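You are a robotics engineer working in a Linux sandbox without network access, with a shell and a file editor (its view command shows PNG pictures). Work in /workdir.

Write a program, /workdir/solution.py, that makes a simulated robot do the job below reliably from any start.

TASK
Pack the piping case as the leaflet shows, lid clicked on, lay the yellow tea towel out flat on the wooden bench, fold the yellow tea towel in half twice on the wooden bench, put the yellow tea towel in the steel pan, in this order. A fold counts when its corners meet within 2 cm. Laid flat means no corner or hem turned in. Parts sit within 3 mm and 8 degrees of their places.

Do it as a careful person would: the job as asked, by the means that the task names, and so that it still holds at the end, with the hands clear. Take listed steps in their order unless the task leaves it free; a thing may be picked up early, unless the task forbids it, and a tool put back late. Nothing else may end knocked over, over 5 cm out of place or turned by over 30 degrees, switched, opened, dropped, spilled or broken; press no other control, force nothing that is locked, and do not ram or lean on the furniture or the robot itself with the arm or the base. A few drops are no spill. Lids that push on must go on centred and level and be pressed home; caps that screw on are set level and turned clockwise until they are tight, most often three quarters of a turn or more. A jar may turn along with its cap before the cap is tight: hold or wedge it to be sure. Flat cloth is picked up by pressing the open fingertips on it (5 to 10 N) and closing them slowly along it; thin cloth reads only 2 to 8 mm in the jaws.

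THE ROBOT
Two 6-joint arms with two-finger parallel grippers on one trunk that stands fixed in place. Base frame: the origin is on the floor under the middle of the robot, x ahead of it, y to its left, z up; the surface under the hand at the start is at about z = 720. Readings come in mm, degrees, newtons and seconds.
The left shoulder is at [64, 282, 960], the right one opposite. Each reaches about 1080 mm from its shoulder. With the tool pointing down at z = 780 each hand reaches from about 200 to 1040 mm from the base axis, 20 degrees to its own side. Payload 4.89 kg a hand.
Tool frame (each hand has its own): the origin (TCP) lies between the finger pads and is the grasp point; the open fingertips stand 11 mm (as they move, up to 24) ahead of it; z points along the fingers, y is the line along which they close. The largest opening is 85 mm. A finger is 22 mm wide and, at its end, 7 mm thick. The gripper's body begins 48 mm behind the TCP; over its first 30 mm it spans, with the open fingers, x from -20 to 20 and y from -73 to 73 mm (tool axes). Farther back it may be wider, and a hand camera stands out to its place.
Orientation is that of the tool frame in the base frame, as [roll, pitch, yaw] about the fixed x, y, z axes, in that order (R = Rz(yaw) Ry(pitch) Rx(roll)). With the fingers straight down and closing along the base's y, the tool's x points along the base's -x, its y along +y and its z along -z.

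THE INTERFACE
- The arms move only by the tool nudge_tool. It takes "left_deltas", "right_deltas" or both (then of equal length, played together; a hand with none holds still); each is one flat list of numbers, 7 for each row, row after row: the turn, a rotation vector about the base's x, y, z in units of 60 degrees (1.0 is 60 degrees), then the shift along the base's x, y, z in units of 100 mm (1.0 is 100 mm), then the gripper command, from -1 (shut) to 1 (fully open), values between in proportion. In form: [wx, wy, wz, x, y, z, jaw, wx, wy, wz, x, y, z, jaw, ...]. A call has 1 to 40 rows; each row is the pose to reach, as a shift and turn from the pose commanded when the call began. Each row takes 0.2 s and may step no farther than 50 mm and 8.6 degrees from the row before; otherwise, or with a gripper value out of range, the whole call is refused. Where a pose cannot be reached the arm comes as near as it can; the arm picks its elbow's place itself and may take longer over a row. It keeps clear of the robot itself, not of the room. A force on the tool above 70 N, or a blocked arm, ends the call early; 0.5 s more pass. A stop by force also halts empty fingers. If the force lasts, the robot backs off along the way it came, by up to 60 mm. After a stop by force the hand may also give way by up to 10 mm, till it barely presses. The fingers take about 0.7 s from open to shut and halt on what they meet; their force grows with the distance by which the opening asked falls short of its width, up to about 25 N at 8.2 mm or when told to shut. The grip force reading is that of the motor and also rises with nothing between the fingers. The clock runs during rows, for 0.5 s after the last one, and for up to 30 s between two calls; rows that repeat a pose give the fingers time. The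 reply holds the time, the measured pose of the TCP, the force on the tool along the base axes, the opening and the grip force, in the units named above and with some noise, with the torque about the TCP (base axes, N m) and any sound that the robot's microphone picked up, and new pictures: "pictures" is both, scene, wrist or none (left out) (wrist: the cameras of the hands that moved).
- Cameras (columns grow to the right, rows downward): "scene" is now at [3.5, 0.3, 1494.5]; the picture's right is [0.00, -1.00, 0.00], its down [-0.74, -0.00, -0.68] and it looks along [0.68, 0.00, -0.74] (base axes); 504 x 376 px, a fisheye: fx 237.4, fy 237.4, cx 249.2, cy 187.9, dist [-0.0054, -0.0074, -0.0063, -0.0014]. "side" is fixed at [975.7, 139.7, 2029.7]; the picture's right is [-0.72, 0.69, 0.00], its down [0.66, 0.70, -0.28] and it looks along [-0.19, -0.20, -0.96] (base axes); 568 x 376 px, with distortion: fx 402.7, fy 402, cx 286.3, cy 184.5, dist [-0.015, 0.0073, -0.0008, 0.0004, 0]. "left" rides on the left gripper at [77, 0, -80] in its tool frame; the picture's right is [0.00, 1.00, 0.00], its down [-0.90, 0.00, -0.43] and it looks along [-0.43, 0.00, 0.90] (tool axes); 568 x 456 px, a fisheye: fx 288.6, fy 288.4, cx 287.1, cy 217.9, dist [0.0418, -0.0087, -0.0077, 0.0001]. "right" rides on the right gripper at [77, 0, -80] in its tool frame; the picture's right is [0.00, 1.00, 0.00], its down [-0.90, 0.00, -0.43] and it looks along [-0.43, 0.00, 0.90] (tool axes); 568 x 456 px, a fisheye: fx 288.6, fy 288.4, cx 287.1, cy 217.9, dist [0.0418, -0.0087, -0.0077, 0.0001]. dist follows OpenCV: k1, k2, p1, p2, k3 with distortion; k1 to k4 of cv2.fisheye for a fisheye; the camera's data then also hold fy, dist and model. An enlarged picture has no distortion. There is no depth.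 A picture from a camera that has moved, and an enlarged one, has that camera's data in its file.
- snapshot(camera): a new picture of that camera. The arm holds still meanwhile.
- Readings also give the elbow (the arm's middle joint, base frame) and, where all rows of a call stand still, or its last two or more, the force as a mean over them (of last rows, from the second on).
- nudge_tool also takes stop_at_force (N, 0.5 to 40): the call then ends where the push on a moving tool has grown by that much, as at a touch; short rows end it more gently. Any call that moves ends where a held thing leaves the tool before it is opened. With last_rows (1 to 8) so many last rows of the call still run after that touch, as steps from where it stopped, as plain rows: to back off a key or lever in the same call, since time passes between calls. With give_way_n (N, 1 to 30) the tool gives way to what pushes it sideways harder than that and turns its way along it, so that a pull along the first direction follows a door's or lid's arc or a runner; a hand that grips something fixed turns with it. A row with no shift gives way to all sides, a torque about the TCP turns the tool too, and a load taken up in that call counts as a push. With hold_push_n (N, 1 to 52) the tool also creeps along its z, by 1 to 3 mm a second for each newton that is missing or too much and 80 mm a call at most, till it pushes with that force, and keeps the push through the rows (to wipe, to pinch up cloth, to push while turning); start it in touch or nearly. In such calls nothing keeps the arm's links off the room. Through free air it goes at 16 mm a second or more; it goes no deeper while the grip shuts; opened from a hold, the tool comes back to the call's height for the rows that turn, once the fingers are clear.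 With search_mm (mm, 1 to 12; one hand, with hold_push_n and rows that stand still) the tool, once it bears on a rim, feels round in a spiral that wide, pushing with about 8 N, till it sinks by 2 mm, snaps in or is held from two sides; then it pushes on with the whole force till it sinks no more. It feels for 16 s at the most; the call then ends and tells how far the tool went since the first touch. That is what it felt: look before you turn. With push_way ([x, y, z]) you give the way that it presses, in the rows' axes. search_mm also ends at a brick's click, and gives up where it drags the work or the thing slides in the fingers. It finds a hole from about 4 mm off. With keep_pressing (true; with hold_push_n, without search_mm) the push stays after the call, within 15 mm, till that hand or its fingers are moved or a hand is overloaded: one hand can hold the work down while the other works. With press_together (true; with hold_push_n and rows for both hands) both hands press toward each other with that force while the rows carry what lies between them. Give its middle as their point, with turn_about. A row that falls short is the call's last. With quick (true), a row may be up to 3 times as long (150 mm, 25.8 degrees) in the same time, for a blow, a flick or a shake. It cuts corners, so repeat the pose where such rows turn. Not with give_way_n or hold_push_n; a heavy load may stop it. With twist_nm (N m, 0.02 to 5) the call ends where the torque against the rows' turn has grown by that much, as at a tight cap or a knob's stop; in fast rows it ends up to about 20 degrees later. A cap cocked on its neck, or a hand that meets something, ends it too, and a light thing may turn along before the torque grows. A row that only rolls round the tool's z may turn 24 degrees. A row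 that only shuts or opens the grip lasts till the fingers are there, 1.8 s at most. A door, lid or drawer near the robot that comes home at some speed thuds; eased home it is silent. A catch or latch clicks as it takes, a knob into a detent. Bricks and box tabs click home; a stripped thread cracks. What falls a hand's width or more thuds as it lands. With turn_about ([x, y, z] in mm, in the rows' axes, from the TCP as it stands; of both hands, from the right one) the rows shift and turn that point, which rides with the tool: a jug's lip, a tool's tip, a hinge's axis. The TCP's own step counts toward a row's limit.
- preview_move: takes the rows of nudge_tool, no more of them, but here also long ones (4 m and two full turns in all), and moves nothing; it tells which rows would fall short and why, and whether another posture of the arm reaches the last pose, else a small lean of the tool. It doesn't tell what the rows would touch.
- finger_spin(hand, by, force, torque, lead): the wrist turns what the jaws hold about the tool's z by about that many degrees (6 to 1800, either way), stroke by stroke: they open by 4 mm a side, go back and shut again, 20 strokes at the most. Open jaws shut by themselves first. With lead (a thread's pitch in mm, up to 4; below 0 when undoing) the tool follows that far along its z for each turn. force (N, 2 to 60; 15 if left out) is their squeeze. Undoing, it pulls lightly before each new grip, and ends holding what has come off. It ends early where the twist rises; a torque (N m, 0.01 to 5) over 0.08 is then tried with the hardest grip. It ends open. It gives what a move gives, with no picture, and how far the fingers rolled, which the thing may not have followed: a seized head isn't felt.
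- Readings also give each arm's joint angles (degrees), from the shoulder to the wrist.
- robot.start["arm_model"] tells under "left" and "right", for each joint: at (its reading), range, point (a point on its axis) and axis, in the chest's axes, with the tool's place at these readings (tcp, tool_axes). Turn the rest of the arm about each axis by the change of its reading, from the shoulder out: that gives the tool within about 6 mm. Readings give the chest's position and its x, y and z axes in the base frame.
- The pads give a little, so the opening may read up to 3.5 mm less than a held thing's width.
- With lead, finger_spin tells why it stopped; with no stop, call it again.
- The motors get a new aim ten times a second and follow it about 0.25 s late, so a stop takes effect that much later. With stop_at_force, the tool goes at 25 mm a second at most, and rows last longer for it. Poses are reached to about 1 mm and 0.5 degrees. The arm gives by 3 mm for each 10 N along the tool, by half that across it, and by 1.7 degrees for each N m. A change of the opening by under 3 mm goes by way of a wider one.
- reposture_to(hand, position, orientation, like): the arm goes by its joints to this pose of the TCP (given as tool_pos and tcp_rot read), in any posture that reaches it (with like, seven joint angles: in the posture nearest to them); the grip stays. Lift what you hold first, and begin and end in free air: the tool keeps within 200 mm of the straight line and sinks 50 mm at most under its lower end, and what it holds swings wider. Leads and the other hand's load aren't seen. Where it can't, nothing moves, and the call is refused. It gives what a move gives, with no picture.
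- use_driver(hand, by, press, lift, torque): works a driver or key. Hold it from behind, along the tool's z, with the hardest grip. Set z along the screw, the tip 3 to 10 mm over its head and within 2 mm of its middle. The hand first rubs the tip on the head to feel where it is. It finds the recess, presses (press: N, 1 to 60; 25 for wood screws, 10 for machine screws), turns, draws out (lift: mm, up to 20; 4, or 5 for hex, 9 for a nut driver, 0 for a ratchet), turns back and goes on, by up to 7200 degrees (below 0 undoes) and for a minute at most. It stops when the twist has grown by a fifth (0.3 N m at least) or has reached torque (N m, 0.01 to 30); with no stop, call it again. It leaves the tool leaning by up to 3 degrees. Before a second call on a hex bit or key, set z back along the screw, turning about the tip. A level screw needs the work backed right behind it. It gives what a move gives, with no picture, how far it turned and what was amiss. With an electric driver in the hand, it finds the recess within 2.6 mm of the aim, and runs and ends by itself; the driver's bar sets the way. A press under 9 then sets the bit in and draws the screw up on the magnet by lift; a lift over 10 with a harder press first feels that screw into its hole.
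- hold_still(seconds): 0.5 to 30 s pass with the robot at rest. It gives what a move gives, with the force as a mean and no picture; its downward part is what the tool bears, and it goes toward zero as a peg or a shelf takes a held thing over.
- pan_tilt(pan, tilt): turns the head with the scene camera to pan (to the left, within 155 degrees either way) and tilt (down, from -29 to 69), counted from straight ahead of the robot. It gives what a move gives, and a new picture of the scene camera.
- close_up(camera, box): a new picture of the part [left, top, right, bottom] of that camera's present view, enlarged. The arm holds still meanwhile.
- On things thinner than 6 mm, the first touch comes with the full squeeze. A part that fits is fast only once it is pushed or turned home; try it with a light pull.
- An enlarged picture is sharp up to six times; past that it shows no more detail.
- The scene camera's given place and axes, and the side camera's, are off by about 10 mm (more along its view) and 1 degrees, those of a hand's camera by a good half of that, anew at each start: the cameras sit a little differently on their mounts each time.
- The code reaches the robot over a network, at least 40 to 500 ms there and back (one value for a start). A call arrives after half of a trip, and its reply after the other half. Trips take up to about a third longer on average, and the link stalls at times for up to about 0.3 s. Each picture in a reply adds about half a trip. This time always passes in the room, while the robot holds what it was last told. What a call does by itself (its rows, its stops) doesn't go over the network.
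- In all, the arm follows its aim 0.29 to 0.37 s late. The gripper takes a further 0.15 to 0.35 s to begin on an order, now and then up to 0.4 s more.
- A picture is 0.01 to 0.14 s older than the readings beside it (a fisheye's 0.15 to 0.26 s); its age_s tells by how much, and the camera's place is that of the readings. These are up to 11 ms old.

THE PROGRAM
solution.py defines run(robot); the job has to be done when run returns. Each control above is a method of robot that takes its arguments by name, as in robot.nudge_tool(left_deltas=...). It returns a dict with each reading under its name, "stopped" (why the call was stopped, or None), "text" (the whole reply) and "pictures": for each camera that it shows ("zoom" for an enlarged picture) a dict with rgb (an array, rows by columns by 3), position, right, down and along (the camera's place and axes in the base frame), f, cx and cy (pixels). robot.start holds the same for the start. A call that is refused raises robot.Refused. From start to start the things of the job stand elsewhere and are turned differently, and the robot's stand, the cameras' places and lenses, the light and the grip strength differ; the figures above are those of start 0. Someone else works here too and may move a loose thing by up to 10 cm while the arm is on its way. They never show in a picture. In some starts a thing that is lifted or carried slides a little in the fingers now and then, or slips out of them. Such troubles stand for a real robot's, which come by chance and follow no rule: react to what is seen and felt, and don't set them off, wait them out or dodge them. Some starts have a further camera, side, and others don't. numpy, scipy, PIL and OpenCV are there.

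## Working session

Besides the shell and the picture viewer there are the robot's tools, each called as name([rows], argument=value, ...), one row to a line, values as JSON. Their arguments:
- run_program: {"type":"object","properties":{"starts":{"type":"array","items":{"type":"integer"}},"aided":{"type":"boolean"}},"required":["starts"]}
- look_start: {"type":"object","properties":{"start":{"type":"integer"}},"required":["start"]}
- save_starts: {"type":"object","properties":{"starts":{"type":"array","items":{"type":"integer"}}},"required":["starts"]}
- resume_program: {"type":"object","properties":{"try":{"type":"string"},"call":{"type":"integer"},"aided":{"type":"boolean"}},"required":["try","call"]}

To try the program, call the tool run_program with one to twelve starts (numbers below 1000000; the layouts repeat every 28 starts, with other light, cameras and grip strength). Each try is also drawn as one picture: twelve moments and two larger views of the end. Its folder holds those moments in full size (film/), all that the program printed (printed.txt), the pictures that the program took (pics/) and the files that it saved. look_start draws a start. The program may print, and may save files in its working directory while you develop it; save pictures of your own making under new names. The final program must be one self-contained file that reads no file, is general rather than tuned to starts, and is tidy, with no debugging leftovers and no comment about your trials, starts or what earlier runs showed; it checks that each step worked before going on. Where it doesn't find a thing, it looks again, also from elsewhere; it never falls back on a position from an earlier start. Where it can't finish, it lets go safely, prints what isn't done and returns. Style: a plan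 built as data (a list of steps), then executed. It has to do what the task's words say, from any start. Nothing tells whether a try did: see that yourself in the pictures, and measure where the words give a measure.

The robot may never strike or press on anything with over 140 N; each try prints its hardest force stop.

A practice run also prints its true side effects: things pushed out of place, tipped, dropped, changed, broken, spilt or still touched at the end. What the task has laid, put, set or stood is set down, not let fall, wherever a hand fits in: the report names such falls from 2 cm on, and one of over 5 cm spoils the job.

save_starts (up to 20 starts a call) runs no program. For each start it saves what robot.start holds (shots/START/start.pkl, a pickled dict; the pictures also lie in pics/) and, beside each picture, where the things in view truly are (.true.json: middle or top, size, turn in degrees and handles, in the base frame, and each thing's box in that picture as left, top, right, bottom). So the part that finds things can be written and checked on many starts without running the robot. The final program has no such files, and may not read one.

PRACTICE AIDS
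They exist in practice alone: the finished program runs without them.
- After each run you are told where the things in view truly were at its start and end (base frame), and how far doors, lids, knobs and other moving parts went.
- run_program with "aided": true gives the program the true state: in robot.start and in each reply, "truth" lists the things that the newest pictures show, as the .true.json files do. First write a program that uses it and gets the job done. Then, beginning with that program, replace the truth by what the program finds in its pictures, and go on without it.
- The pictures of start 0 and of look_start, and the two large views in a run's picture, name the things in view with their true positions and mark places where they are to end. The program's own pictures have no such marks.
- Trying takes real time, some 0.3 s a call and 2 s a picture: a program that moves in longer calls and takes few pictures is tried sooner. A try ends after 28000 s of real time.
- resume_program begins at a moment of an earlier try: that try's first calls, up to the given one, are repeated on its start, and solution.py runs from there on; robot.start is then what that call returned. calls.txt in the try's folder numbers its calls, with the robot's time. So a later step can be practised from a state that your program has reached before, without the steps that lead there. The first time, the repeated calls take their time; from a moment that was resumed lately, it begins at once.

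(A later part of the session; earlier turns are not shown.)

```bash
    foot=level_frame(F.to_base([448,70,0]),yaw); face=foot.r@turn([0,1,0],27); sl=265/math.cos(math.radians(27))
    sc.things['leaflet']=Box(Pose(foot.p+face@[10,0,sl/2],face),np.array([20.,480,sl])); sc.things["leaflet's back"]=Box.standing(foot.to_base([158,0,0]),yaw,(70,480,265),720)
    for h in HANDS:
        Q=rig.resting_pose(h); rb.r[h+'_tool_pos']=Q.p.tolist(); rb.r[h+'_tcp_rot']=Rotation.from_matrix(Q.r).as_euler('xyz',degrees=True).tolist()
    rig.reading=rb.r
    return rb,rig,sc,T
def mkcloth(sc,polys):
    sh=sc.area(2.0); sh.frame.p[2]=722; m=np.zeros(sh.shape,np.uint8)
    for P in polys: cv2.fillPoly(m,[np.int32(sh.to_pixels(np.array(P))*16)],1,shift=4)
    sc.things['towel']=Cloth(sh,m>0,np.ones(sh.shape,bool)); return sc.things['towel']
def trial(n):
    rb,rig,sc,T=mkscene(n); H=ClothHands(rig,sc); sp=Spreader(H); fo=Folder(H); state={}
    t=T['yellow tea towel']; c=at_height(t['centre'],722); A=at_height(t['own_corners'][3],722); fr=level_frame(A,bearing(c-A))
    state['polys']=[c+circle(95),fr.to_base([(0,0,0),(90,90,0),(90,-90,0)])]; mkcloth(sc,state['polys'])
    rig.look=lambda cam:'view'; sc.find_towel=lambda v:mkcloth(sc,state['polys']); sc.find_pan=lambda v:True
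    H.displacement=lambda *a:np.zeros(3)
    ost=H.stretch
    def stretch(l): rb.span=l-50; ost(l)
    H.stretch=stretch; olay=H.lay
    def lay(s,speed):
        olay(s,speed); F=s.lay.frame; d=s.hang.drop
        rect=lambda a,b,w:F.to_base([(a,-w/2,0),(b,-w/2,0),(b,w/2,0),(a,w/2,0)])
        if d>450: P=[F.to_base([(0,0,0),(70,70,0),(350,90,0),(350,-90,0),(70,-70,0)])]
        elif d>350: P=[rect(0,403 if s.lay.height<10 else 350,305)]
        elif d==232: P=[F.to_base([(0,69*k,0),(225,240*k,0),(225,-230*k,0)]) for k in (1,-1)]
        elif len(s.hang.holds)==2: P=[rect(0,d+1,s.hang.span+46)]
        else: P=[sc.things['pan'].pose.to_base([(-75,-100,0),(75,-100,0),(75,100,0),(-75,100,0)])]
        state['polys']=P
    H.lay=lay; t0=time.time(); res='OK'
    try:
        for f in (sp.lay_flat,fo.fold_once,fo.fold_twice,fo.put_in_pan): log('==',f.__name__); f()
    except Failed as e: res=repr(e)+' in '+f.__name__
    return f'{n} {res} cpu{time.time()-t0:.0f} move{rb.time:.0f} gap{rb.mingap:.0f} clear{rb.minclear:.0f} costs {[l.split()[1] for l in OUT if l.startswith("SCHEME")]} {[l for l in OUT if l.startswith(("TROUBLE","!!"))][:2]}'
for n in [int(a) for a in sys.argv[1:] if a.isdigit()]:
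    OUT.clear(); print(trial(n),flush=True); open(f'/tmp/kin{n}.txt','w').write('\n'.join(OUT))
EOF
timeout 550 python dev/t_kin.py -v 0 2>&1 | cut -c1-330
```

```text
== lay_flat
FLAT? [165. 168. 216. 216.] [28.2 22.6 23.6 23.5] 28.2 0.275 33 1.0
HEMS [([853, -94], -17, np.float64(4.9)), ([874, 32], 36, np.float64(0.3)), ([749, 52], 91, np.float64(4.5))] 0
CORNERS [([874, 32], 36, np.float64(0.3)), ([749, 52], 91, np.float64(4.5)), ([853, -94], -17, np.float64(4.9))]
  plan 40 40 [105, 113, 46, 47]
SCHEME 46 {'right': ([843, 10, 721], 36)} [110. 120.] -90  130.0 {'r': [0, 0, 0, 0, 0, 0, 12, 12, 12, 0, 0, 0, 0, 0]}
ENDS [([-2, -1], np.float64(0.3))]
  plan 656 447 [100, 354, 51, 48]
SCHEME 48 {'left': ([583, -6, 721], 90)} [22.  8.] 0 edge 115.0 {'r': [0, 0, 0, 0, 0, 0, 0, 0, 0, 0, 0], 'l': [0, 0, 0, 0, 0, 0, 0, 0, 0, 0, 0]}
  span 428 expected 429
NEXT left [([226, -238], np.float64(2.3), 470), ([225, 240], np.float64(2.3), 136), ([-2, 69], np.float64(0.2), 241), ([-2, -70], np.float64(0.3), 342)]
  plan 228 187 [113, 107, 129, 77]
SCHEME 77 {'right': ([531, -18, 721], 172)} [246.  32.] -180  22.0 {'l': [0, 0, 0, 0, 12, 0, 0, 0, 0, 0, 0], 'r': [0, 0, 0, 0, 0, 0, 0, 0, 0, 0, 0]}
  span 249 expected 251
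FLAT? [308. 308. 326. 326.] [-0.6  3.4  3.4  3.4] 142.8 0.817 -77 0.748
HEMS [([720, -212], -45, np.float64(0.2)), ([720, 96], 45, np.float64(0.2))] 1
  plan 75 75 [0, 0, 27, 45]
SCHEME 0 {'left': ([693, 69, 721], 45), 'right': ([693, -185, 721], -45)} [22. -8.] 0 edge 7.0 {'l': [0, 0, 0, 0, 0, 0, 0, 0, 0, 0, 0], 'r': [0, 0, 0, 0, 0, 0, 0, 0, 0, 0, 0]}
  span 249 expected 251
FLAT? [308. 308. 406. 406.] [ 3.4  3.4 -0.6  4.2] 4.2 1.017 21 1.0
== fold_once
Traceback (most recent call last):
  File "/workdir/dev/t_kin.py", line 75, in <module>
    OUT.clear(); print(trial(n),flush=True); open(f'/tmp/kin{n}.txt','w').write('\n'.join(OUT))
                       ~~~~~^^^
  File "/workdir/dev/t_kin.py", line 71, in trial
    for f in (sp.lay_flat,fo.fold_once,fo.fold_twice,fo.put_in_pan): log('==',f.__name__); f()
                                                                                           ~^^
  File "/workdir/src/k_towel.py", line 255, in fold_once
    lay = self.fold(hands.cloth, lays, 0.0, 26.0).lay
          ~~~~~~~~~^^^^^^^^^^^^^^^^^^^^^^^^^^^^^^
  File "/workdir/src/k_towel.py", line 236, in fold
    schemes += [Scheme(cost, hang.station(frame, PINCH_OPENING, True), hang, lay, sequels)] * (swing < 130)
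               ~~~~~~~~~~~~~~~~~~~~~~~~~~~~~~~~~~~~~~~~~~~~~~~~~~~~~~~~~~~~~~~~~~~~~~~~~~~~~^~~~~~~~~~~~~~~
TypeError: can't multiply sequence by non-int of type 'numpy.bool'
```

```bash
cd /workdir && wc -l src/*.py exp/*.py dev/*.py
```

```text
   129 src/a_base.py
    71 src/b_kin.py
   115 src/c_body.py
   238 src/d_rig.py
   154 src/e_cam.py
   145 src/f_fit.py
   112 src/f_outline.py
   418 src/g_survey.py
   489 src/h_case.py
   255 src/i_plan.py
   171 src/j_hands.py
   299 src/k_towel.py
    21 exp/c1.py
    21 exp/c2.py
    42 exp/d1.py
    93 exp/e0lib.py
    18 exp/e1.py
    19 exp/e2.py
    18 exp/e3.py
    18 exp/e4.py
    55 exp/e5.py
    17 exp/e6.py
    37 exp/f0.py
    27 exp/f1.py
    20 exp/f2.py
    15 exp/f3.py
    23 exp/f4.py
    27 exp/f5.py
    28 exp/f6.py
    37 exp/f7.py
    25 exp/f8.py
    23 exp/f9.py
    28 exp/rec.py
     6 dev/build.py
    37 dev/colstat.py
    13 dev/lay.py
    25 dev/lib.py
    17 dev/mont.py
    35 dev/room.py
    17 dev/t_clamp.py
    20 dev/t_geo.py
    75 dev/t_kin.py
    34 dev/t_sur.py
    21 dev/t_tip.py
    28 dev/t_tips.py
     7 dev/truth.py
  3543 total
```

```bash
cd /workdir && cat src/a_base.py src/b_kin.py src/c_body.py
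```

```text
import contextlib
import copy
import itertools
import math
import time
from dataclasses import dataclass, field, replace

import cv2
import numpy as np
from scipy import ndimage
from scipy.optimize import least_squares, linear_sum_assignment
from scipy.spatial.distance import cdist
from scipy.spatial.transform import Rotation

HANDS = ("left", "right")
UP = np.array([0.0, 0.0, 1.0])
FULL_OPENING = 85.0


class Failed(Exception):
    """A step could not be done."""


# ---------------------------------------------------------------- geometry

def unit(v):
    v = np.asarray(v, float)
    return v / max(np.linalg.norm(v), 1e-9)


def dist(a, b):
    return float(np.linalg.norm(np.asarray(a, float) - np.asarray(b, float)))


def wrap(angle, period=360.0):
    return (angle + period / 2) % period - period / 2


def ramp(x, zero, one):
    return np.clip((x - zero) / (one - zero), 0, 1)


def heading(angle):
    return np.array([math.cos(math.radians(angle)), math.sin(math.radians(angle)), 0.0])


def bearing(v):
    return math.degrees(math.atan2(v[1], v[0]))


def at_height(xy, z):
    return np.array([xy[0], xy[1], z], float)


def turn(axis, angle):
    return rotation(unit(axis) * angle)


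def turn_between(r0, r1):
    """Rotation vector in degrees, in base axes, that takes r0 to r1."""
    return Rotation.from_matrix(r1 @ r0.T).as_rotvec(degrees=True)


def rotation(vector):
    return Rotation.from_rotvec(vector, degrees=True).as_matrix()


def tilt_of(axis):
    return math.degrees(math.acos(np.clip(axis[2], -1, 1)))


def pointing_down(yaw, lean=0.0):
    """Tool axes with the camera looking along `yaw`; a positive lean swings the fingers that way."""
    return turn(UP, yaw) @ turn([0, 1, 0], -lean) @ np.diag([-1.0, 1.0, -1.0])


def finger_reach(opening):
    """How far the fingertips stand ahead of the TCP."""
    return 24.0 - 13.2 * (max(opening - 12.0, 0.0) / 73.0) ** 2.2


@dataclass
class Pose:
    p: np.ndarray
    r: np.ndarray

    def shifted(self, by):
        return Pose(self.p + np.asarray(by, float), self.r)

    def advanced(self, by):
        return Pose(self.p + self.r[:, 2] * by, self.r)

    def toward(self, other, share):
        return Pose(self.p + (other.p - self.p) * share, rotation(turn_between(self.r, other.r) * share) @ self.r)

    def carrying(self, inner):
        """The pose that `inner`, given in this frame, has in the base frame."""
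        return Pose(self.to_base(inner.p), self.r @ inner.r)

    def inverse(self):
        return Pose(-self.p @ self.r, self.r.T)

    def to_base(self, points):
        return np.asarray(points, float) @ self.r.T + self.p

    def to_local(self, points):
        return (np.asarray(points, float) - self.p) @ self.r


def level_frame(point, yaw):
    return Pose(np.array(point, float), np.column_stack([heading(yaw), heading(yaw + 90), UP]))


def stacked(poses):
    return np.array([q.p for q in poses]), np.array([q.r for q in poses])


def line(start, goal, step=15.0):
    """Closely spaced poses after start, up to goal."""
    count = int(max(dist(start.p, goal.p) / step, np.linalg.norm(turn_between(start.r, goal.r)) / 5)) + 1
    return [start.toward(goal, (k + 1) / count) for k in range(count)]


def other(hand):
    return HANDS[1 - HANDS.index(hand)]


def circle(radius, z=0.0, count=24):
    return np.array([at_height(heading(360 * k / count) * radius, z) for k in range(count)])
# ---------------------------------------------------------------- the arms' kinematics

class Arm:
    """Closed-form kinematics of one arm, elbow up and wrist outward as it starts."""

    UPPER, FORE, OFFSET, WRIST, TOOL = 425.0, 392.0, 134.0, 100.0, 242.0
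    JOINT_MARGIN = np.array([3.0, 3.0, 12.0, 4.0, 3.0, 3.0])
    WRIST_BEND = (18.0, 158.0)

    def __init__(self, hand, start):
        model = start["arm_model"][hand]
        self.mirror = np.array([1.0, 1.0 if hand == "left" else -1.0, 1.0])
        self.base = np.array(start["chest position"]) + model["point"][0]
        ranges = np.delete(np.array(model["range"]), 2, axis=0)
        self.low = ranges[:, 0] + self.JOINT_MARGIN
        self.high = ranges[:, 1] - self.JOINT_MARGIN
        self.low[4], self.high[4] = self.WRIST_BEND

    def solve(self, p, r):
        """For n poses: joint angles (n, 6), whether each is within reach, and the joints' places (n, 6, 3)."""
        x, z = r[:, :, 0] * self.mirror, r[:, :, 2] * self.mirror
        wrist = (p - self.base) * self.mirror - self.TOOL * z
        span = np.maximum(np.hypot(wrist[:, 0], wrist[:, 1]), 1.0)
        swing = np.arctan2(wrist[:, 1], wrist[:, 0]) + np.arcsin(np.minimum(self.OFFSET / span, 1.0))
        out = np.stack([np.cos(swing), np.sin(swing), 0 * swing], 1)
        side = np.cross(UP, out)
        link = np.cross(z, side)
        link /= np.maximum(np.linalg.norm(link, axis=1, keepdims=True), 1e-9)
        knuckle = wrist - self.WRIST * link + self.OFFSET * side
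        ahead, above = np.sum(knuckle * out, 1), knuckle[:, 2]
        cosine = (ahead ** 2 + above ** 2 - self.UPPER ** 2 - self.FORE ** 2) / (2 * self.UPPER * self.FORE)
        bend = np.arccos(np.clip(cosine, -1, 1))
        rise = np.arctan2(ahead, above) - np.arctan2(self.FORE * np.sin(bend), self.UPPER + self.FORE * np.cos(bend))
        pitch = np.degrees(rise + bend - np.arctan2(np.sum(link * out, 1), link[:, 2])) + 90
        roll = np.arctan2(np.sum(np.cross(link, x) * z, 1), -np.sum(link * x, 1))
        joints = np.stack([-np.degrees(swing), np.degrees(rise), np.degrees(bend), wrap(pitch - 104) + 104,
                           np.degrees(np.arccos(np.clip(-np.sum(z * side, 1), -1, 1))), np.degrees(roll)], 1)
        fits = np.all((joints >= self.low) & (joints <= self.high), 1) & (span > self.OFFSET + 60)
        elbow = self.UPPER * (np.sin(rise)[:, None] * out + np.cos(rise)[:, None] * UP)
        inward = -self.OFFSET * side
        places = np.stack([inward, elbow + inward, elbow, knuckle, knuckle + inward, wrist], 1)
        return joints, fits, places * self.mirror + self.base

    def joints(self, pose):
        return self.solve(pose.p[None], pose.r[None])[0][0]

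    def pose(self, joints):
        swing, rise, bend, pitch, lean, roll = joints
        out = heading(-swing)
        side = np.cross(UP, out)
        upper, fore, link = (turn(side, a) @ UP for a in (rise, rise + bend, rise + bend + 90 - pitch))
        z = turn(link, lean) @ -side
        x = turn(-z, roll) @ -link
        p = self.UPPER * upper + self.FORE * fore - self.OFFSET * side + self.WRIST * link + self.TOOL * z
        x, z = x * self.mirror, z * self.mirror
        return Pose(p * self.mirror + self.base, np.column_stack([x, np.cross(z, x), z]))

    def fits(self, poses):
        """Which of these poses are within reach."""
        return self.solve(*stacked(poses))[1]

    def follows(self, poses):
        """Whether the arm can follow these closely spaced poses without a jump of any joint."""
        joints, fits, _ = self.solve(*stacked(poses))
        return bool(fits[1:].all() and np.abs(np.diff(joints, axis=0, prepend=joints[:1])).max() < 45)

    def swing(self, start, goal):
        """The poses passed when all joints turn evenly from start to goal."""
        first, last = self.joints(start), self.joints(goal)
        count = int(np.abs(last - first).max() / 3) + 2
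        return [self.pose(first + (last - first) * s) for s in np.linspace(0, 1, count + 1)[1:-1]] + [goal]
# ---------------------------------------------------------------- keeping clear of things

@dataclass
class Box:
    pose: Pose
    size: np.ndarray

    @staticmethod
    def standing(xy, yaw, size, floor):
        return Box(Pose(at_height(xy, floor + size[2] / 2), turn(UP, yaw)), np.array(size, float))

    @property
    def yaw(self):
        return bearing(self.pose.r[:, 0])

    @property
    def top(self):
        return self.pose.p[2] + self.size[2] / 2

    def distance(self, points):
        """Signed distance of points from the box."""
        beyond = np.abs(self.pose.to_local(points)) - self.size / 2
        return np.linalg.norm(np.maximum(beyond, 0), axis=-1) + np.minimum(beyond.max(-1), 0)

    def plan_distance(self, points):
        """Signed distance from the box's outline, seen from above."""
        beyond = np.abs((np.asarray(points)[..., :2] - self.pose.p[:2]) @ self.pose.r[:2, :2]) - self.size[:2] / 2
        return np.linalg.norm(np.maximum(beyond, 0), axis=-1) + np.minimum(beyond.max(-1), 0)

    def corners(self, margin=0.0):
        signs = np.array([[x, y, z] for x in (-1, 1) for y in (-1, 1) for z in (-1, 1)])
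        return self.pose.to_base(signs * (self.size / 2 + margin))

    def outline(self, z=None):
        signs = np.array([[1, 1, 1], [-1, 1, 1], [-1, -1, 1], [1, -1, 1]])
        corners = self.pose.to_base(signs * self.size / 2)
        if z is not None:
            corners[:, 2] = z
        return corners


class Tray(Box):
    """A box that is open at the top."""

    def distance(self, points):
        return np.maximum(super().distance(points), -self.plan_distance(points) - 10)


@dataclass
class Cone:
    """A round thing, straight up to its shoulder and tapering from there; the pose is that of its foot."""

    pose: Pose
    radius: float
    shoulder: float
    height: float
    nose: float

    @property
    def axis(self):
        return self.pose.r[:, 2]

    @property
    def middle(self):
        return self.pose.advanced(self.height / 2).p

    def distance(self, points):
        local = self.pose.to_local(points)
        aside, along = np.hypot(local[..., 0], local[..., 1]) - self.radius, local[..., 2]
        slope = math.atan2(self.radius - self.nose, self.height - self.shoulder)
        aside = np.maximum(aside, aside * math.cos(slope) + (along - self.shoulder) * math.sin(slope))
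        along = np.maximum(-along, along - self.height)
        return np.hypot(np.maximum(aside, 0), np.maximum(along, 0)) + np.minimum(np.maximum(aside, along), 0)

    def plan_distance(self, points):
        spread = self.radius + self.height / 4 * np.linalg.norm(self.axis[:2])
        return np.linalg.norm(np.asarray(points)[..., :2] - self.middle[:2], axis=-1) - spread

    def corners(self, margin=0.0):
        return self.pose.to_base(np.vstack([circle(self.radius + margin, -margin), circle(self.radius + margin, self.shoulder),
                                            circle(self.nose + margin, self.height + margin, 12)]))


def hand_spheres(opening):
    """The gripper and its camera as rows of x, y, z, radius in the tool frame."""
    end, half = finger_reach(opening), opening / 2
    finger = [(x, half + 3.5, end - 4.5, 4.5) for x in (-7, 0, 7)]
    finger += [(x, half + y, end - back, r) for x in (-6, 6) for y, back, r in ((5, 16, 5.5), (6, 29, 6.5))]
    finger += [(0, half + 9, end - 45, 12), (0, 22 + 0.8 * half, end - 62, 16), (0, 41 + 0.36 * half, -70, 20),
               (0, 14, -72, 23), (22, 18, -94, 24), (-22, 18, -94, 24)]
    camera = [(80, 9, -88, 19), (80, -9, -88, 19), (52, 0, -104, 16)]
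    stem = [(0, 0, -108, 38), (0, 0, -140, 39), (0, 0, -172, 40), (0, 0, -205, 42)]
    return np.array(finger + [(x, -y, z, r) for x, y, z, r in finger] + camera + stem, float)


def body_spheres(arm, poses, opening, load=()):
    """Centres (poses, spheres, 3) and radii of a whole arm; `load` holds spheres that ride with the tool."""
    p, r = stacked(poses)
    riding = np.vstack([hand_spheres(opening), np.reshape(load, (-1, 4))])
    centres, radii = [np.einsum("nij,sj->nsi", r, riding[:, :3]) + p[:, None]], [riding[:, 3]]
    places = arm.solve(p, r)[2]
    for first, last, shares, radius in ((0, 1, np.linspace(0, 1, 7), 66), (2, 3, np.linspace(0, 1, 9), 50),
                                        (3, 4, (0.4, 0.8, 1.15), 46), (4, 5, (0.5, 1.0, 1.2), 46)):
        for share in shares:
            centres.append(places[:, None, first] * (1 - share) + places[:, None, last] * share)
            radii.append([radius])
    return np.concatenate(centres, 1), np.concatenate(radii)


def gap_between(first, second):
    """For each pose, the least gap between two sets of spheres, leaving out the small ones."""
    (a, ra), (b, rb) = first, second
    a, ra, b, rb = a[:, ra > 6], ra[ra > 6], b[:, rb > 6], rb[rb > 6]
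    squares = np.sum(a * a, 2)[:, :, None] + np.sum(b * b, 2)[:, None] - 2 * a @ b.transpose(0, 2, 1)
    return (np.sqrt(np.maximum(squares, 0)) - ra[:, None] - rb).min((1, 2))
```

```bash
cd /workdir && cat src/d_rig.py src/e_cam.py
```

```text
# ---------------------------------------------------------------- moving the robot

class Dropped(Failed):
    """What a hand held has left it."""


class Blocked(Failed):
    """A move is not possible, or did not get to its end."""


@dataclass
class Outcome:
    touched: bool
    sounds: str


class Rig:
    """The robot's controls, with a record of where its arms are and what they have to keep clear of."""

    ARM_GAP = 14.0

    def __init__(self, robot):
        self.robot = robot
        self.reading = robot.start
        self.arms = {hand: Arm(hand, robot.start) for hand in HANDS}
        self.opening = {hand: self.width(hand) if self.width(hand) > 8 else 0.0 for hand in HANDS}
        self.mounts = {camera: np.zeros(6) for camera in HANDS + ("scene",)}
        self.floor = 720.0
        chest = np.array(robot.start["chest position"])
        self.things = {"trunk": Box(Pose(chest + [-40, 0, 0], np.eye(3)), np.array([200.0, 200.0, 1300.0]))}

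    # ---- readings

    def pose(self, hand):
        axes = Rotation.from_euler("xyz", self.reading[hand + "_tcp_rot"], degrees=True).as_matrix()
        return Pose(np.array(self.reading[hand + "_tool_pos"], float), axes)

    def fingertips(self, hand):
        return self.pose(hand).advanced(finger_reach(self.width(hand))).p

    def width(self, hand):
        return float(self.reading[hand + "_gripper_width"])

    def squeeze(self, hand):
        return float(self.reading[hand + "_finger_force"])

    def spread(self, hand):
        """How far apart the fingers are, or are about to be."""
        return max(self.opening[hand], self.width(hand))

    def force(self, hand):
        return np.array(self.reading.get(hand + "_mean force", self.reading[hand + "_ft_force"]), float)

    def picture(self, camera):
        return self.robot.snapshot(camera=camera)["pictures"][camera]

    def look(self, camera):
        """A new picture, with the robot's own parts marked as hidden."""
        return self.view_of(camera, self.picture(camera))

    def close_up(self, camera, box, masked=True):
        reply = self.robot.close_up(camera=camera, box=[int(round(v)) for v in box])
        return self.view_of(camera, reply["pictures"]["zoom"], masked)

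    def view_of(self, camera, picture, masked=True):
        view = View(camera, picture, self.mounts[camera])
        for hand in HANDS:
            centres, radii = body_spheres(self.arms[hand], [self.pose(hand)], self.width(hand))
            view.hide(centres[0], radii)
        if masked and camera in HANDS:
            view.hide_gripper(self.pose(camera), self.width(camera), 1.5 if self.mounts[camera].any() else 8.0)
        return view

    # ---- what is in the way

    def clearance(self, hand, poses, opening=None, load=(), ignore=()):
        """For each pose, the least gap between the arm and the room."""
        opening = self.spread(hand) if opening is None else opening
        centres, radii = body_spheres(self.arms[hand], poses, opening, load)
        gaps = centres[..., 2] - self.floor
        if "bench" in ignore:
            gaps = np.where(radii > 7, gaps, np.inf)
        for name, box in self.things.items():
            if name not in ignore:
                gaps = np.minimum(gaps, box.distance(centres))
        return (gaps - radii).min(1)

    def arm_gap(self, tracks):
        """For each row of the hands' tracks, the gap between the arms; a hand without a track stands still."""
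        return gap_between(*(body_spheres(self.arms[hand], tracks.get(hand, [self.pose(hand)]), self.spread(hand))
                             for hand in HANDS))

    def can_follow(self, hand, poses, margin, with_other=True, **how):
        if not self.arms[hand].follows(poses) or self.clearance(hand, poses, **how).min() < margin:
            return False
        gaps = self.arm_gap({hand: poses}) if with_other else [np.inf] * 2
        return min(gaps) > min(self.ARM_GAP, gaps[0] - 2) and gaps[-1] > self.ARM_GAP

    # ---- moves

    def play(self, rows, **options):
        """Sends rows of (pose, opening) for one hand or both, in as many calls as it takes."""
        origin = {hand: self.pose(hand) for hand in rows}
        count, sounds = len(next(iter(rows.values()))), ""
        for first in range(0, count, 40):
            deltas = {}
            for hand, track in rows.items():
                numbers = []
                for pose, opening in track[first:first + 40]:
                    numbers += [*turn_between(origin[hand].r, pose.r) / 60, *(pose.p - origin[hand].p) / 100,
                                np.clip(2 * opening / FULL_OPENING - 1, -1, 1)]
                    self.opening[hand] = opening
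                deltas[hand + "_deltas"] = [float(v) for v in numbers]
                origin[hand] = pose
            reply = self.reading = self.robot.nudge_tool(pictures="none", **deltas, **options)
            sounds += str(reply.get("heard", ""))
            stopped = reply["stopped"] or ""
            if "held thing" in stopped:
                raise Dropped(stopped)
            if "as much as was asked" in stopped or (stopped and "search_mm" in options):
                return Outcome(True, sounds)
            if stopped or "out of reach" in reply["text"]:
                raise Blocked(stopped or "a pose was out of reach")
        return Outcome(False, sounds)

    def move(self, tracks, speed=45.0, opening=None, settle=0, **options):
        """Follows waypoints, as many for each hand, at up to `speed` mm a row, easing in and out."""
        tracks = {hand: [self.pose(hand)] + list(track) for hand, track in tracks.items()}
        legs = np.max([[max(dist(a.p, b.p) / speed, np.linalg.norm(turn_between(a.r, b.r)) / 7.5, 1e-6)
                        for a, b in zip(track, track[1:])] for track in tracks.values()], 0)
        marks = np.concatenate([[0], np.cumsum(legs)])
        easing = [0.4, 0.75] if speed > 12 and marks[-1] > 1.5 else []
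        steps = easing + [1.0] * max(math.ceil(marks[-1] - 2 * sum(easing)), 0 if easing else 1) + easing[::-1]
        places = np.interp(np.cumsum(steps) / sum(steps) * marks[-1], marks, np.arange(len(marks)))
        rows = {}
        for hand, track in tracks.items():
            jaw = self.opening[hand] if opening is None else opening
            legs = np.minimum(places.astype(int), len(track) - 2)
            rows[hand] = [(track[k].toward(track[k + 1], s - k), jaw) for k, s in zip(legs, places)]
            rows[hand] += rows[hand][-1:] * settle
        return self.play(rows, **options)

    def shift(self, hand, by, **how):
        return self.move({hand: [self.pose(hand).shifted(by)]}, **how)

    def rise(self, hands, level):
        """Lifts these hands to a level, as straight up as their arms allow."""
        self.move({hand: [self._raised(self.arms[hand], self.pose(hand), level) or self.pose(hand).advanced(-60)] for hand in hands}, 22.0)

    def jaws(self, hands, opening, over=1, wait=0, **options):
        """Opens or shuts the fingers evenly over some rows, in place."""
        return self.play({hand: [(self.pose(hand), self.opening[hand] + (opening - self.opening[hand]) * min(k / over, 1))
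                                 for k in range(1, over + wait + 1)] for hand in hands}, **options)

    def route(self, hand, goal, start=None, margin=12.0, with_other=True, **how):
        """A clear way to goal, as low as will do; None if there is none."""
        arm, start = self.arms[hand], start or self.pose(hand)
        ends = self.clearance(hand, [start, goal], **how)
        if not arm.fits([goal])[0] or ends[1] < 0:
            return None
        for level in self.floor + np.array([0, 90, 130, 180, 250, 330, 420]):
            up, down = self._raised(arm, start, level), self._raised(arm, goal, level)
            if up is None or down is None:
                continue
            rise, across, fall = [start] + line(start, up), arm.swing(up, down), line(down, goal)
            path = rise + across + fall
            needed = np.minimum(margin, [min(ends[k] + 0.15 * dist(q.p, end.p) - 1 for k, end in enumerate((start, goal)))
                                         for q in path])
            if self.can_follow(hand, path, -np.inf, with_other, **how) and \
                    (self.clearance(hand, path, **how) >= needed).all():
                return path[1:]
        return None

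    @staticmethod
    def _raised(arm, pose, level):
        """The pose lifted to a level, and drawn in or out as far as the arm needs to reach it."""
        if pose.p[2] >= level:
            return pose
        inward = unit((arm.base - pose.p) * [1, 1, 0])
        options = [Pose(at_height(pose.p + inward * by, level), pose.r) for by in (0, 20, 45, 80, 130, 200, -40, -90)]
        fits = arm.fits(options)
        return options[int(np.argmax(fits))] if fits.any() else None

    def travel(self, hand, goal, speed=45.0, opening=None, settle=0, **how):
        """Goes to goal by a clear way; the other arm, if it holds nothing, withdraws first."""
        if self.is_empty(other(hand)):
            self.park(other(hand))
        path = self.route(hand, goal, opening=max(self.spread(hand), opening or 0), **how)
        if path is None:
            raise Blocked(f"the {hand} hand has no clear way")
        self.move({hand: path}, speed, opening, settle)

    def travel_to_any(self, options, opening=None, margin=15.0, speed=45.0, **how):
        """Goes to the first of these (hand, pose) that can be reached, and tells which hand went; else None."""
        usable = np.zeros(len(options), bool)
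        for hand in HANDS:
            own = [k for k, option in enumerate(options) if option[0] == hand]
            if own:
                poses = [options[k][1] for k in own]
                usable[own] = self.arms[hand].fits(poses) & (self.clearance(hand, poses, opening, **how) > margin)
        for k in np.flatnonzero(usable)[:8]:
            try:
                self.travel(*options[k], speed, opening, settle=1, **how)
                return options[k][0]
            except Blocked:
                continue
        return None

    def look_at(self, target, distance, hands=HANDS, yaw=None, slant=0.0, aim=14.0):
        """A picture of the target from as near to this view as a hand can get; None if no hand can."""
        ranked = []
        for hand in hands:
            away = np.asarray(target) - self.arms[hand].base
            for tilt in slant + np.arange(0, 60 - slant, 8.0):
                for swing in (0, 25, -25, 50, -50, 80, -80, 115, -115, 180):
                    for farther in (1.0, 1.2, 1.5, 2.0):
                        pose = camera_pose(target, distance * farther, (bearing(away) if yaw is None else yaw) + swing, tilt, aim)
                        cost = tilt + 0.25 * abs(swing) + 30 * farther + np.linalg.norm(away) / 25
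                        ranked.append((cost, hand, pose))
        hand = self.travel_to_any([option[1:] for option in sorted(ranked, key=lambda option: option[0])], FULL_OPENING)
        return hand and self.look(hand)

    def is_empty(self, hand):
        return self.opening[hand] > 5

    def resting_pose(self, hand):
        arm = self.arms[hand]
        return Pose(arm.base + np.array([330, 170, 170]) * arm.mirror, pointing_down(20 * arm.mirror[1]))

    def is_parked(self, hand):
        return dist(self.pose(hand).p, self.resting_pose(hand).p) < 10

    def park(self, hand):
        if not self.is_parked(hand):
            path = self.route(hand, self.resting_pose(hand))
            if path is None:
                raise Blocked(f"the {hand} hand has no clear way back")
            self.move({hand: path})
# ---------------------------------------------------------------- pictures

@dataclass
class Sheet:
    """A level grid of pixels: columns along the frame's x, rows along its y."""

    frame: Pose
    size: tuple
    scale: float

    @staticmethod
    def around(centre, size, scale, yaw=0.0):
        return Sheet(Pose(np.array(centre, float), turn(UP, yaw)), size, scale)

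    @property
    def shape(self):
        return int(self.size[1] / self.scale), int(self.size[0] / self.scale)

    def to_base(self, pixels):
        flat = (np.asarray(pixels, float) - (np.array(self.shape[::-1]) - 1) / 2) * self.scale
        return self.frame.p + flat @ self.frame.r[:, :2].T

    def to_pixels(self, points):
        flat = (np.asarray(points, float)[..., :2] - self.frame.p[:2]) @ self.frame.r[:2, :2]
        return flat / self.scale + (np.array(self.shape[::-1]) - 1) / 2

    def points(self):
        return self.to_base(np.dstack(np.meshgrid(np.arange(self.shape[1]), np.arange(self.shape[0]))))


class View:
    """A picture and its camera. `mount` is the camera's measured offset from where it is said to be."""

    def __init__(self, camera, picture, mount):
        self.camera = camera
        self.rgb = np.ascontiguousarray(picture["rgb"])
        axes = np.column_stack([picture["right"], picture["down"], picture["along"]])
        self.given = Pose(np.array(picture["position"], float), Rotation.from_matrix(axes).as_matrix())
        self.focal = np.array([picture["f"], picture.get("fy", picture["f"])], float)
        self.centre = np.array([picture["cx"], picture["cy"]], float)
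        self.fisheye = np.array(picture["dist"], float) if picture.get("model") == "fisheye" else None
        self.remount(mount)
        self.hidden = np.zeros(self.rgb.shape[:2], np.uint8)
        if self.fisheye is not None:
            rows, columns = np.indices(self.hidden.shape)
            self.hidden[np.hypot(columns - self.centre[0], rows - self.centre[1]) > 1.04 * self.focal[0]] = 1
        self.hue, self.saturation, value = cv2.split(cv2.cvtColor(self.rgb.astype(np.float32) / 255, cv2.COLOR_RGB2HSV))
        timber = (abs(self.hue - 31) < 9) & (abs(self.saturation - 0.48) < 0.2) & (value > 0.4)
        plenty = timber.mean() > 0.03
        self.brightness = value / (np.median(value[timber]) if plenty else 0.78)
        self.wood_saturation = np.percentile(self.saturation[timber], 80) if plenty else 0.6

    def remount(self, mount):
        self.pose = self.given.carrying(Pose(mount[:3], rotation(mount[3:])))

    def _bent(self, angle):
        return angle * np.polyval([*self.fisheye[::-1], 1.0], angle ** 2)

    def project(self, points):
        local = self.pose.to_local(points)
        if self.fisheye is None:
            return local[..., :2] / np.maximum(local[..., 2:], 1e-3) * self.focal + self.centre
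        aside = np.maximum(np.linalg.norm(local[..., :2], axis=-1, keepdims=True), 1e-9)
        angle = np.arctan2(aside, local[..., 2:])
        return local[..., :2] / aside * np.where(angle < 1.3, self._bent(angle), 2 * angle) * self.focal + self.centre

    def rays(self, pixels):
        flat = (np.asarray(pixels, float) - self.centre) / self.focal
        if self.fisheye is None:
            local = np.concatenate([flat, np.ones_like(flat[..., :1])], -1)
        else:
            aside = np.maximum(np.linalg.norm(flat, axis=-1, keepdims=True), 1e-9)
            angles = np.linspace(0, 1.3, 400)
            angle = np.interp(aside, self._bent(angles), angles)
            local = np.concatenate([flat / aside * np.sin(angle), np.cos(angle)], -1)
        return (local / np.linalg.norm(local, axis=-1, keepdims=True)) @ self.pose.r.T

    def on_level(self, pixels, z):
        rays = self.rays(pixels)
        return self.pose.p + rays * (z - self.pose.p[2]) / np.minimum(rays[..., 2:], -1e-3)

    def cast(self, points, z):
        """Where the camera sees these points against the level z."""
        away = np.asarray(points, float) - self.pose.p
        return self.pose.p + away * (z - self.pose.p[2]) / np.minimum(away[..., 2:], -1e-3)

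    def sample(self, image, pixels, nearest=False, outside=0):
        """The image's values at any array of pixel places."""
        pixels = np.asarray(pixels, np.float32)
        grid = pixels if pixels.ndim == 3 else pixels.reshape(-1, 1, 2)
        values = cv2.remap(image, grid, None, cv2.INTER_NEAREST if nearest else cv2.INTER_LINEAR,
                           borderMode=cv2.BORDER_CONSTANT, borderValue=outside)
        return values.reshape(pixels.shape[:-1] + image.shape[2:])

    def sees(self, points):
        return self.sample(self.hidden, self.project(points), nearest=True, outside=1) == 0

    def flatten(self, sheet, image=None):
        """The picture as it would lie on the sheet, and where on the sheet it sees anything."""
        pixels = self.project(sheet.points())
        seen = self.sample(self.hidden, pixels, nearest=True, outside=1) == 0
        return self.sample(self.rgb if image is None else image, pixels), seen

    def box_around(self, points):
        """The square of pixels that holds these points, moved into the picture."""
        pixels = self.project(points)
        low, high, limit = pixels.min(0), pixels.max(0), np.array(self.rgb.shape[1::-1]) - 1
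        side = min(max((high - low).max(), limit[0] / 6), limit.min())
        corner = np.clip((low + high - side) / 2, 0, limit - side)
        return [*corner, *(corner + side)]

    def hide(self, centres, radii):
        """Marks what lies behind these spheres as hidden."""
        ring = np.stack([np.cos(np.arange(12) * np.pi / 6), np.sin(np.arange(12) * np.pi / 6)], 1)
        for centre, radius in zip(centres, radii):
            away = centre - self.pose.p
            if np.linalg.norm(away) > max(1.5 * radius, 135) and unit(away) @ self.pose.r[:, 2] > 0.3:
                across = unit(np.cross(away, self.pose.r[:, 0]))
                self._hide_hull(centre + ring @ np.array([across, unit(np.cross(away, across))]) * (1.15 * radius + 4))

    def without(self, solids):
        """The same view with these convex solids, given by their corners, marked as hidden too."""
        view = copy.copy(self)
        view.hidden = self.hidden.copy()
        for corners in solids:
            corners = corners[corners[:, 2] < self.pose.p[2] - 10]
            if len(corners) > 2:
                rim = Rim(self, corners, 8.0)
                cv2.fillPoly(view.hidden, [np.clip(self.project(rim.points), -3000, 3000).astype(np.int32)], 1)
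        return view

    def hide_gripper(self, tool, opening, slack):
        """Marks what lies behind the camera's own gripper as hidden."""
        end, half = finger_reach(opening), opening / 2
        for side in (-1, 1):
            stations = [(12 + slack, half - slack, half + 8 + slack, end + slack),
                        (12 + slack, half - slack, half + 17 + slack, end - 36),
                        (20 + slack, 0.6 * half - slack, 38 + 0.9 * half, end - 62), (23, 0, 64 + 0.4 * half, -75)]
            for pair in zip(stations, stations[1:]):
                self._hide_hull(tool.to_base([(x * s, y * side, z) for x, inner, outer, z in pair
                                              for s in (-1, 1) for y in (inner, outer)]))
        self._hide_hull(tool.to_base([(x, y, z) for x in (-22, 22) for y in (-34, 34) for z in (-48, -75)]))

    def _hide_hull(self, points):
        pixels = np.clip(self.project(points), -3000, 3000).astype(np.int32)
        cv2.fillConvexPoly(self.hidden, cv2.convexHull(pixels), 1)


def camera_pose(target, distance, yaw, slant=0.0, aim=14.0):
    """The tool pose from which its camera sees `target` that far away, `slant` degrees off straight down
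    toward `yaw`, and `aim` degrees above the picture's middle, well clear of the fingers."""
    axes = pointing_down(yaw, slant + aim - 25.5)
    sight = heading(yaw) * math.sin(math.radians(slant)) - UP * math.cos(math.radians(slant))
    return Pose(np.asarray(target, float) - sight * distance - axes @ [77.0, 0.0, -80.0], axes)
```

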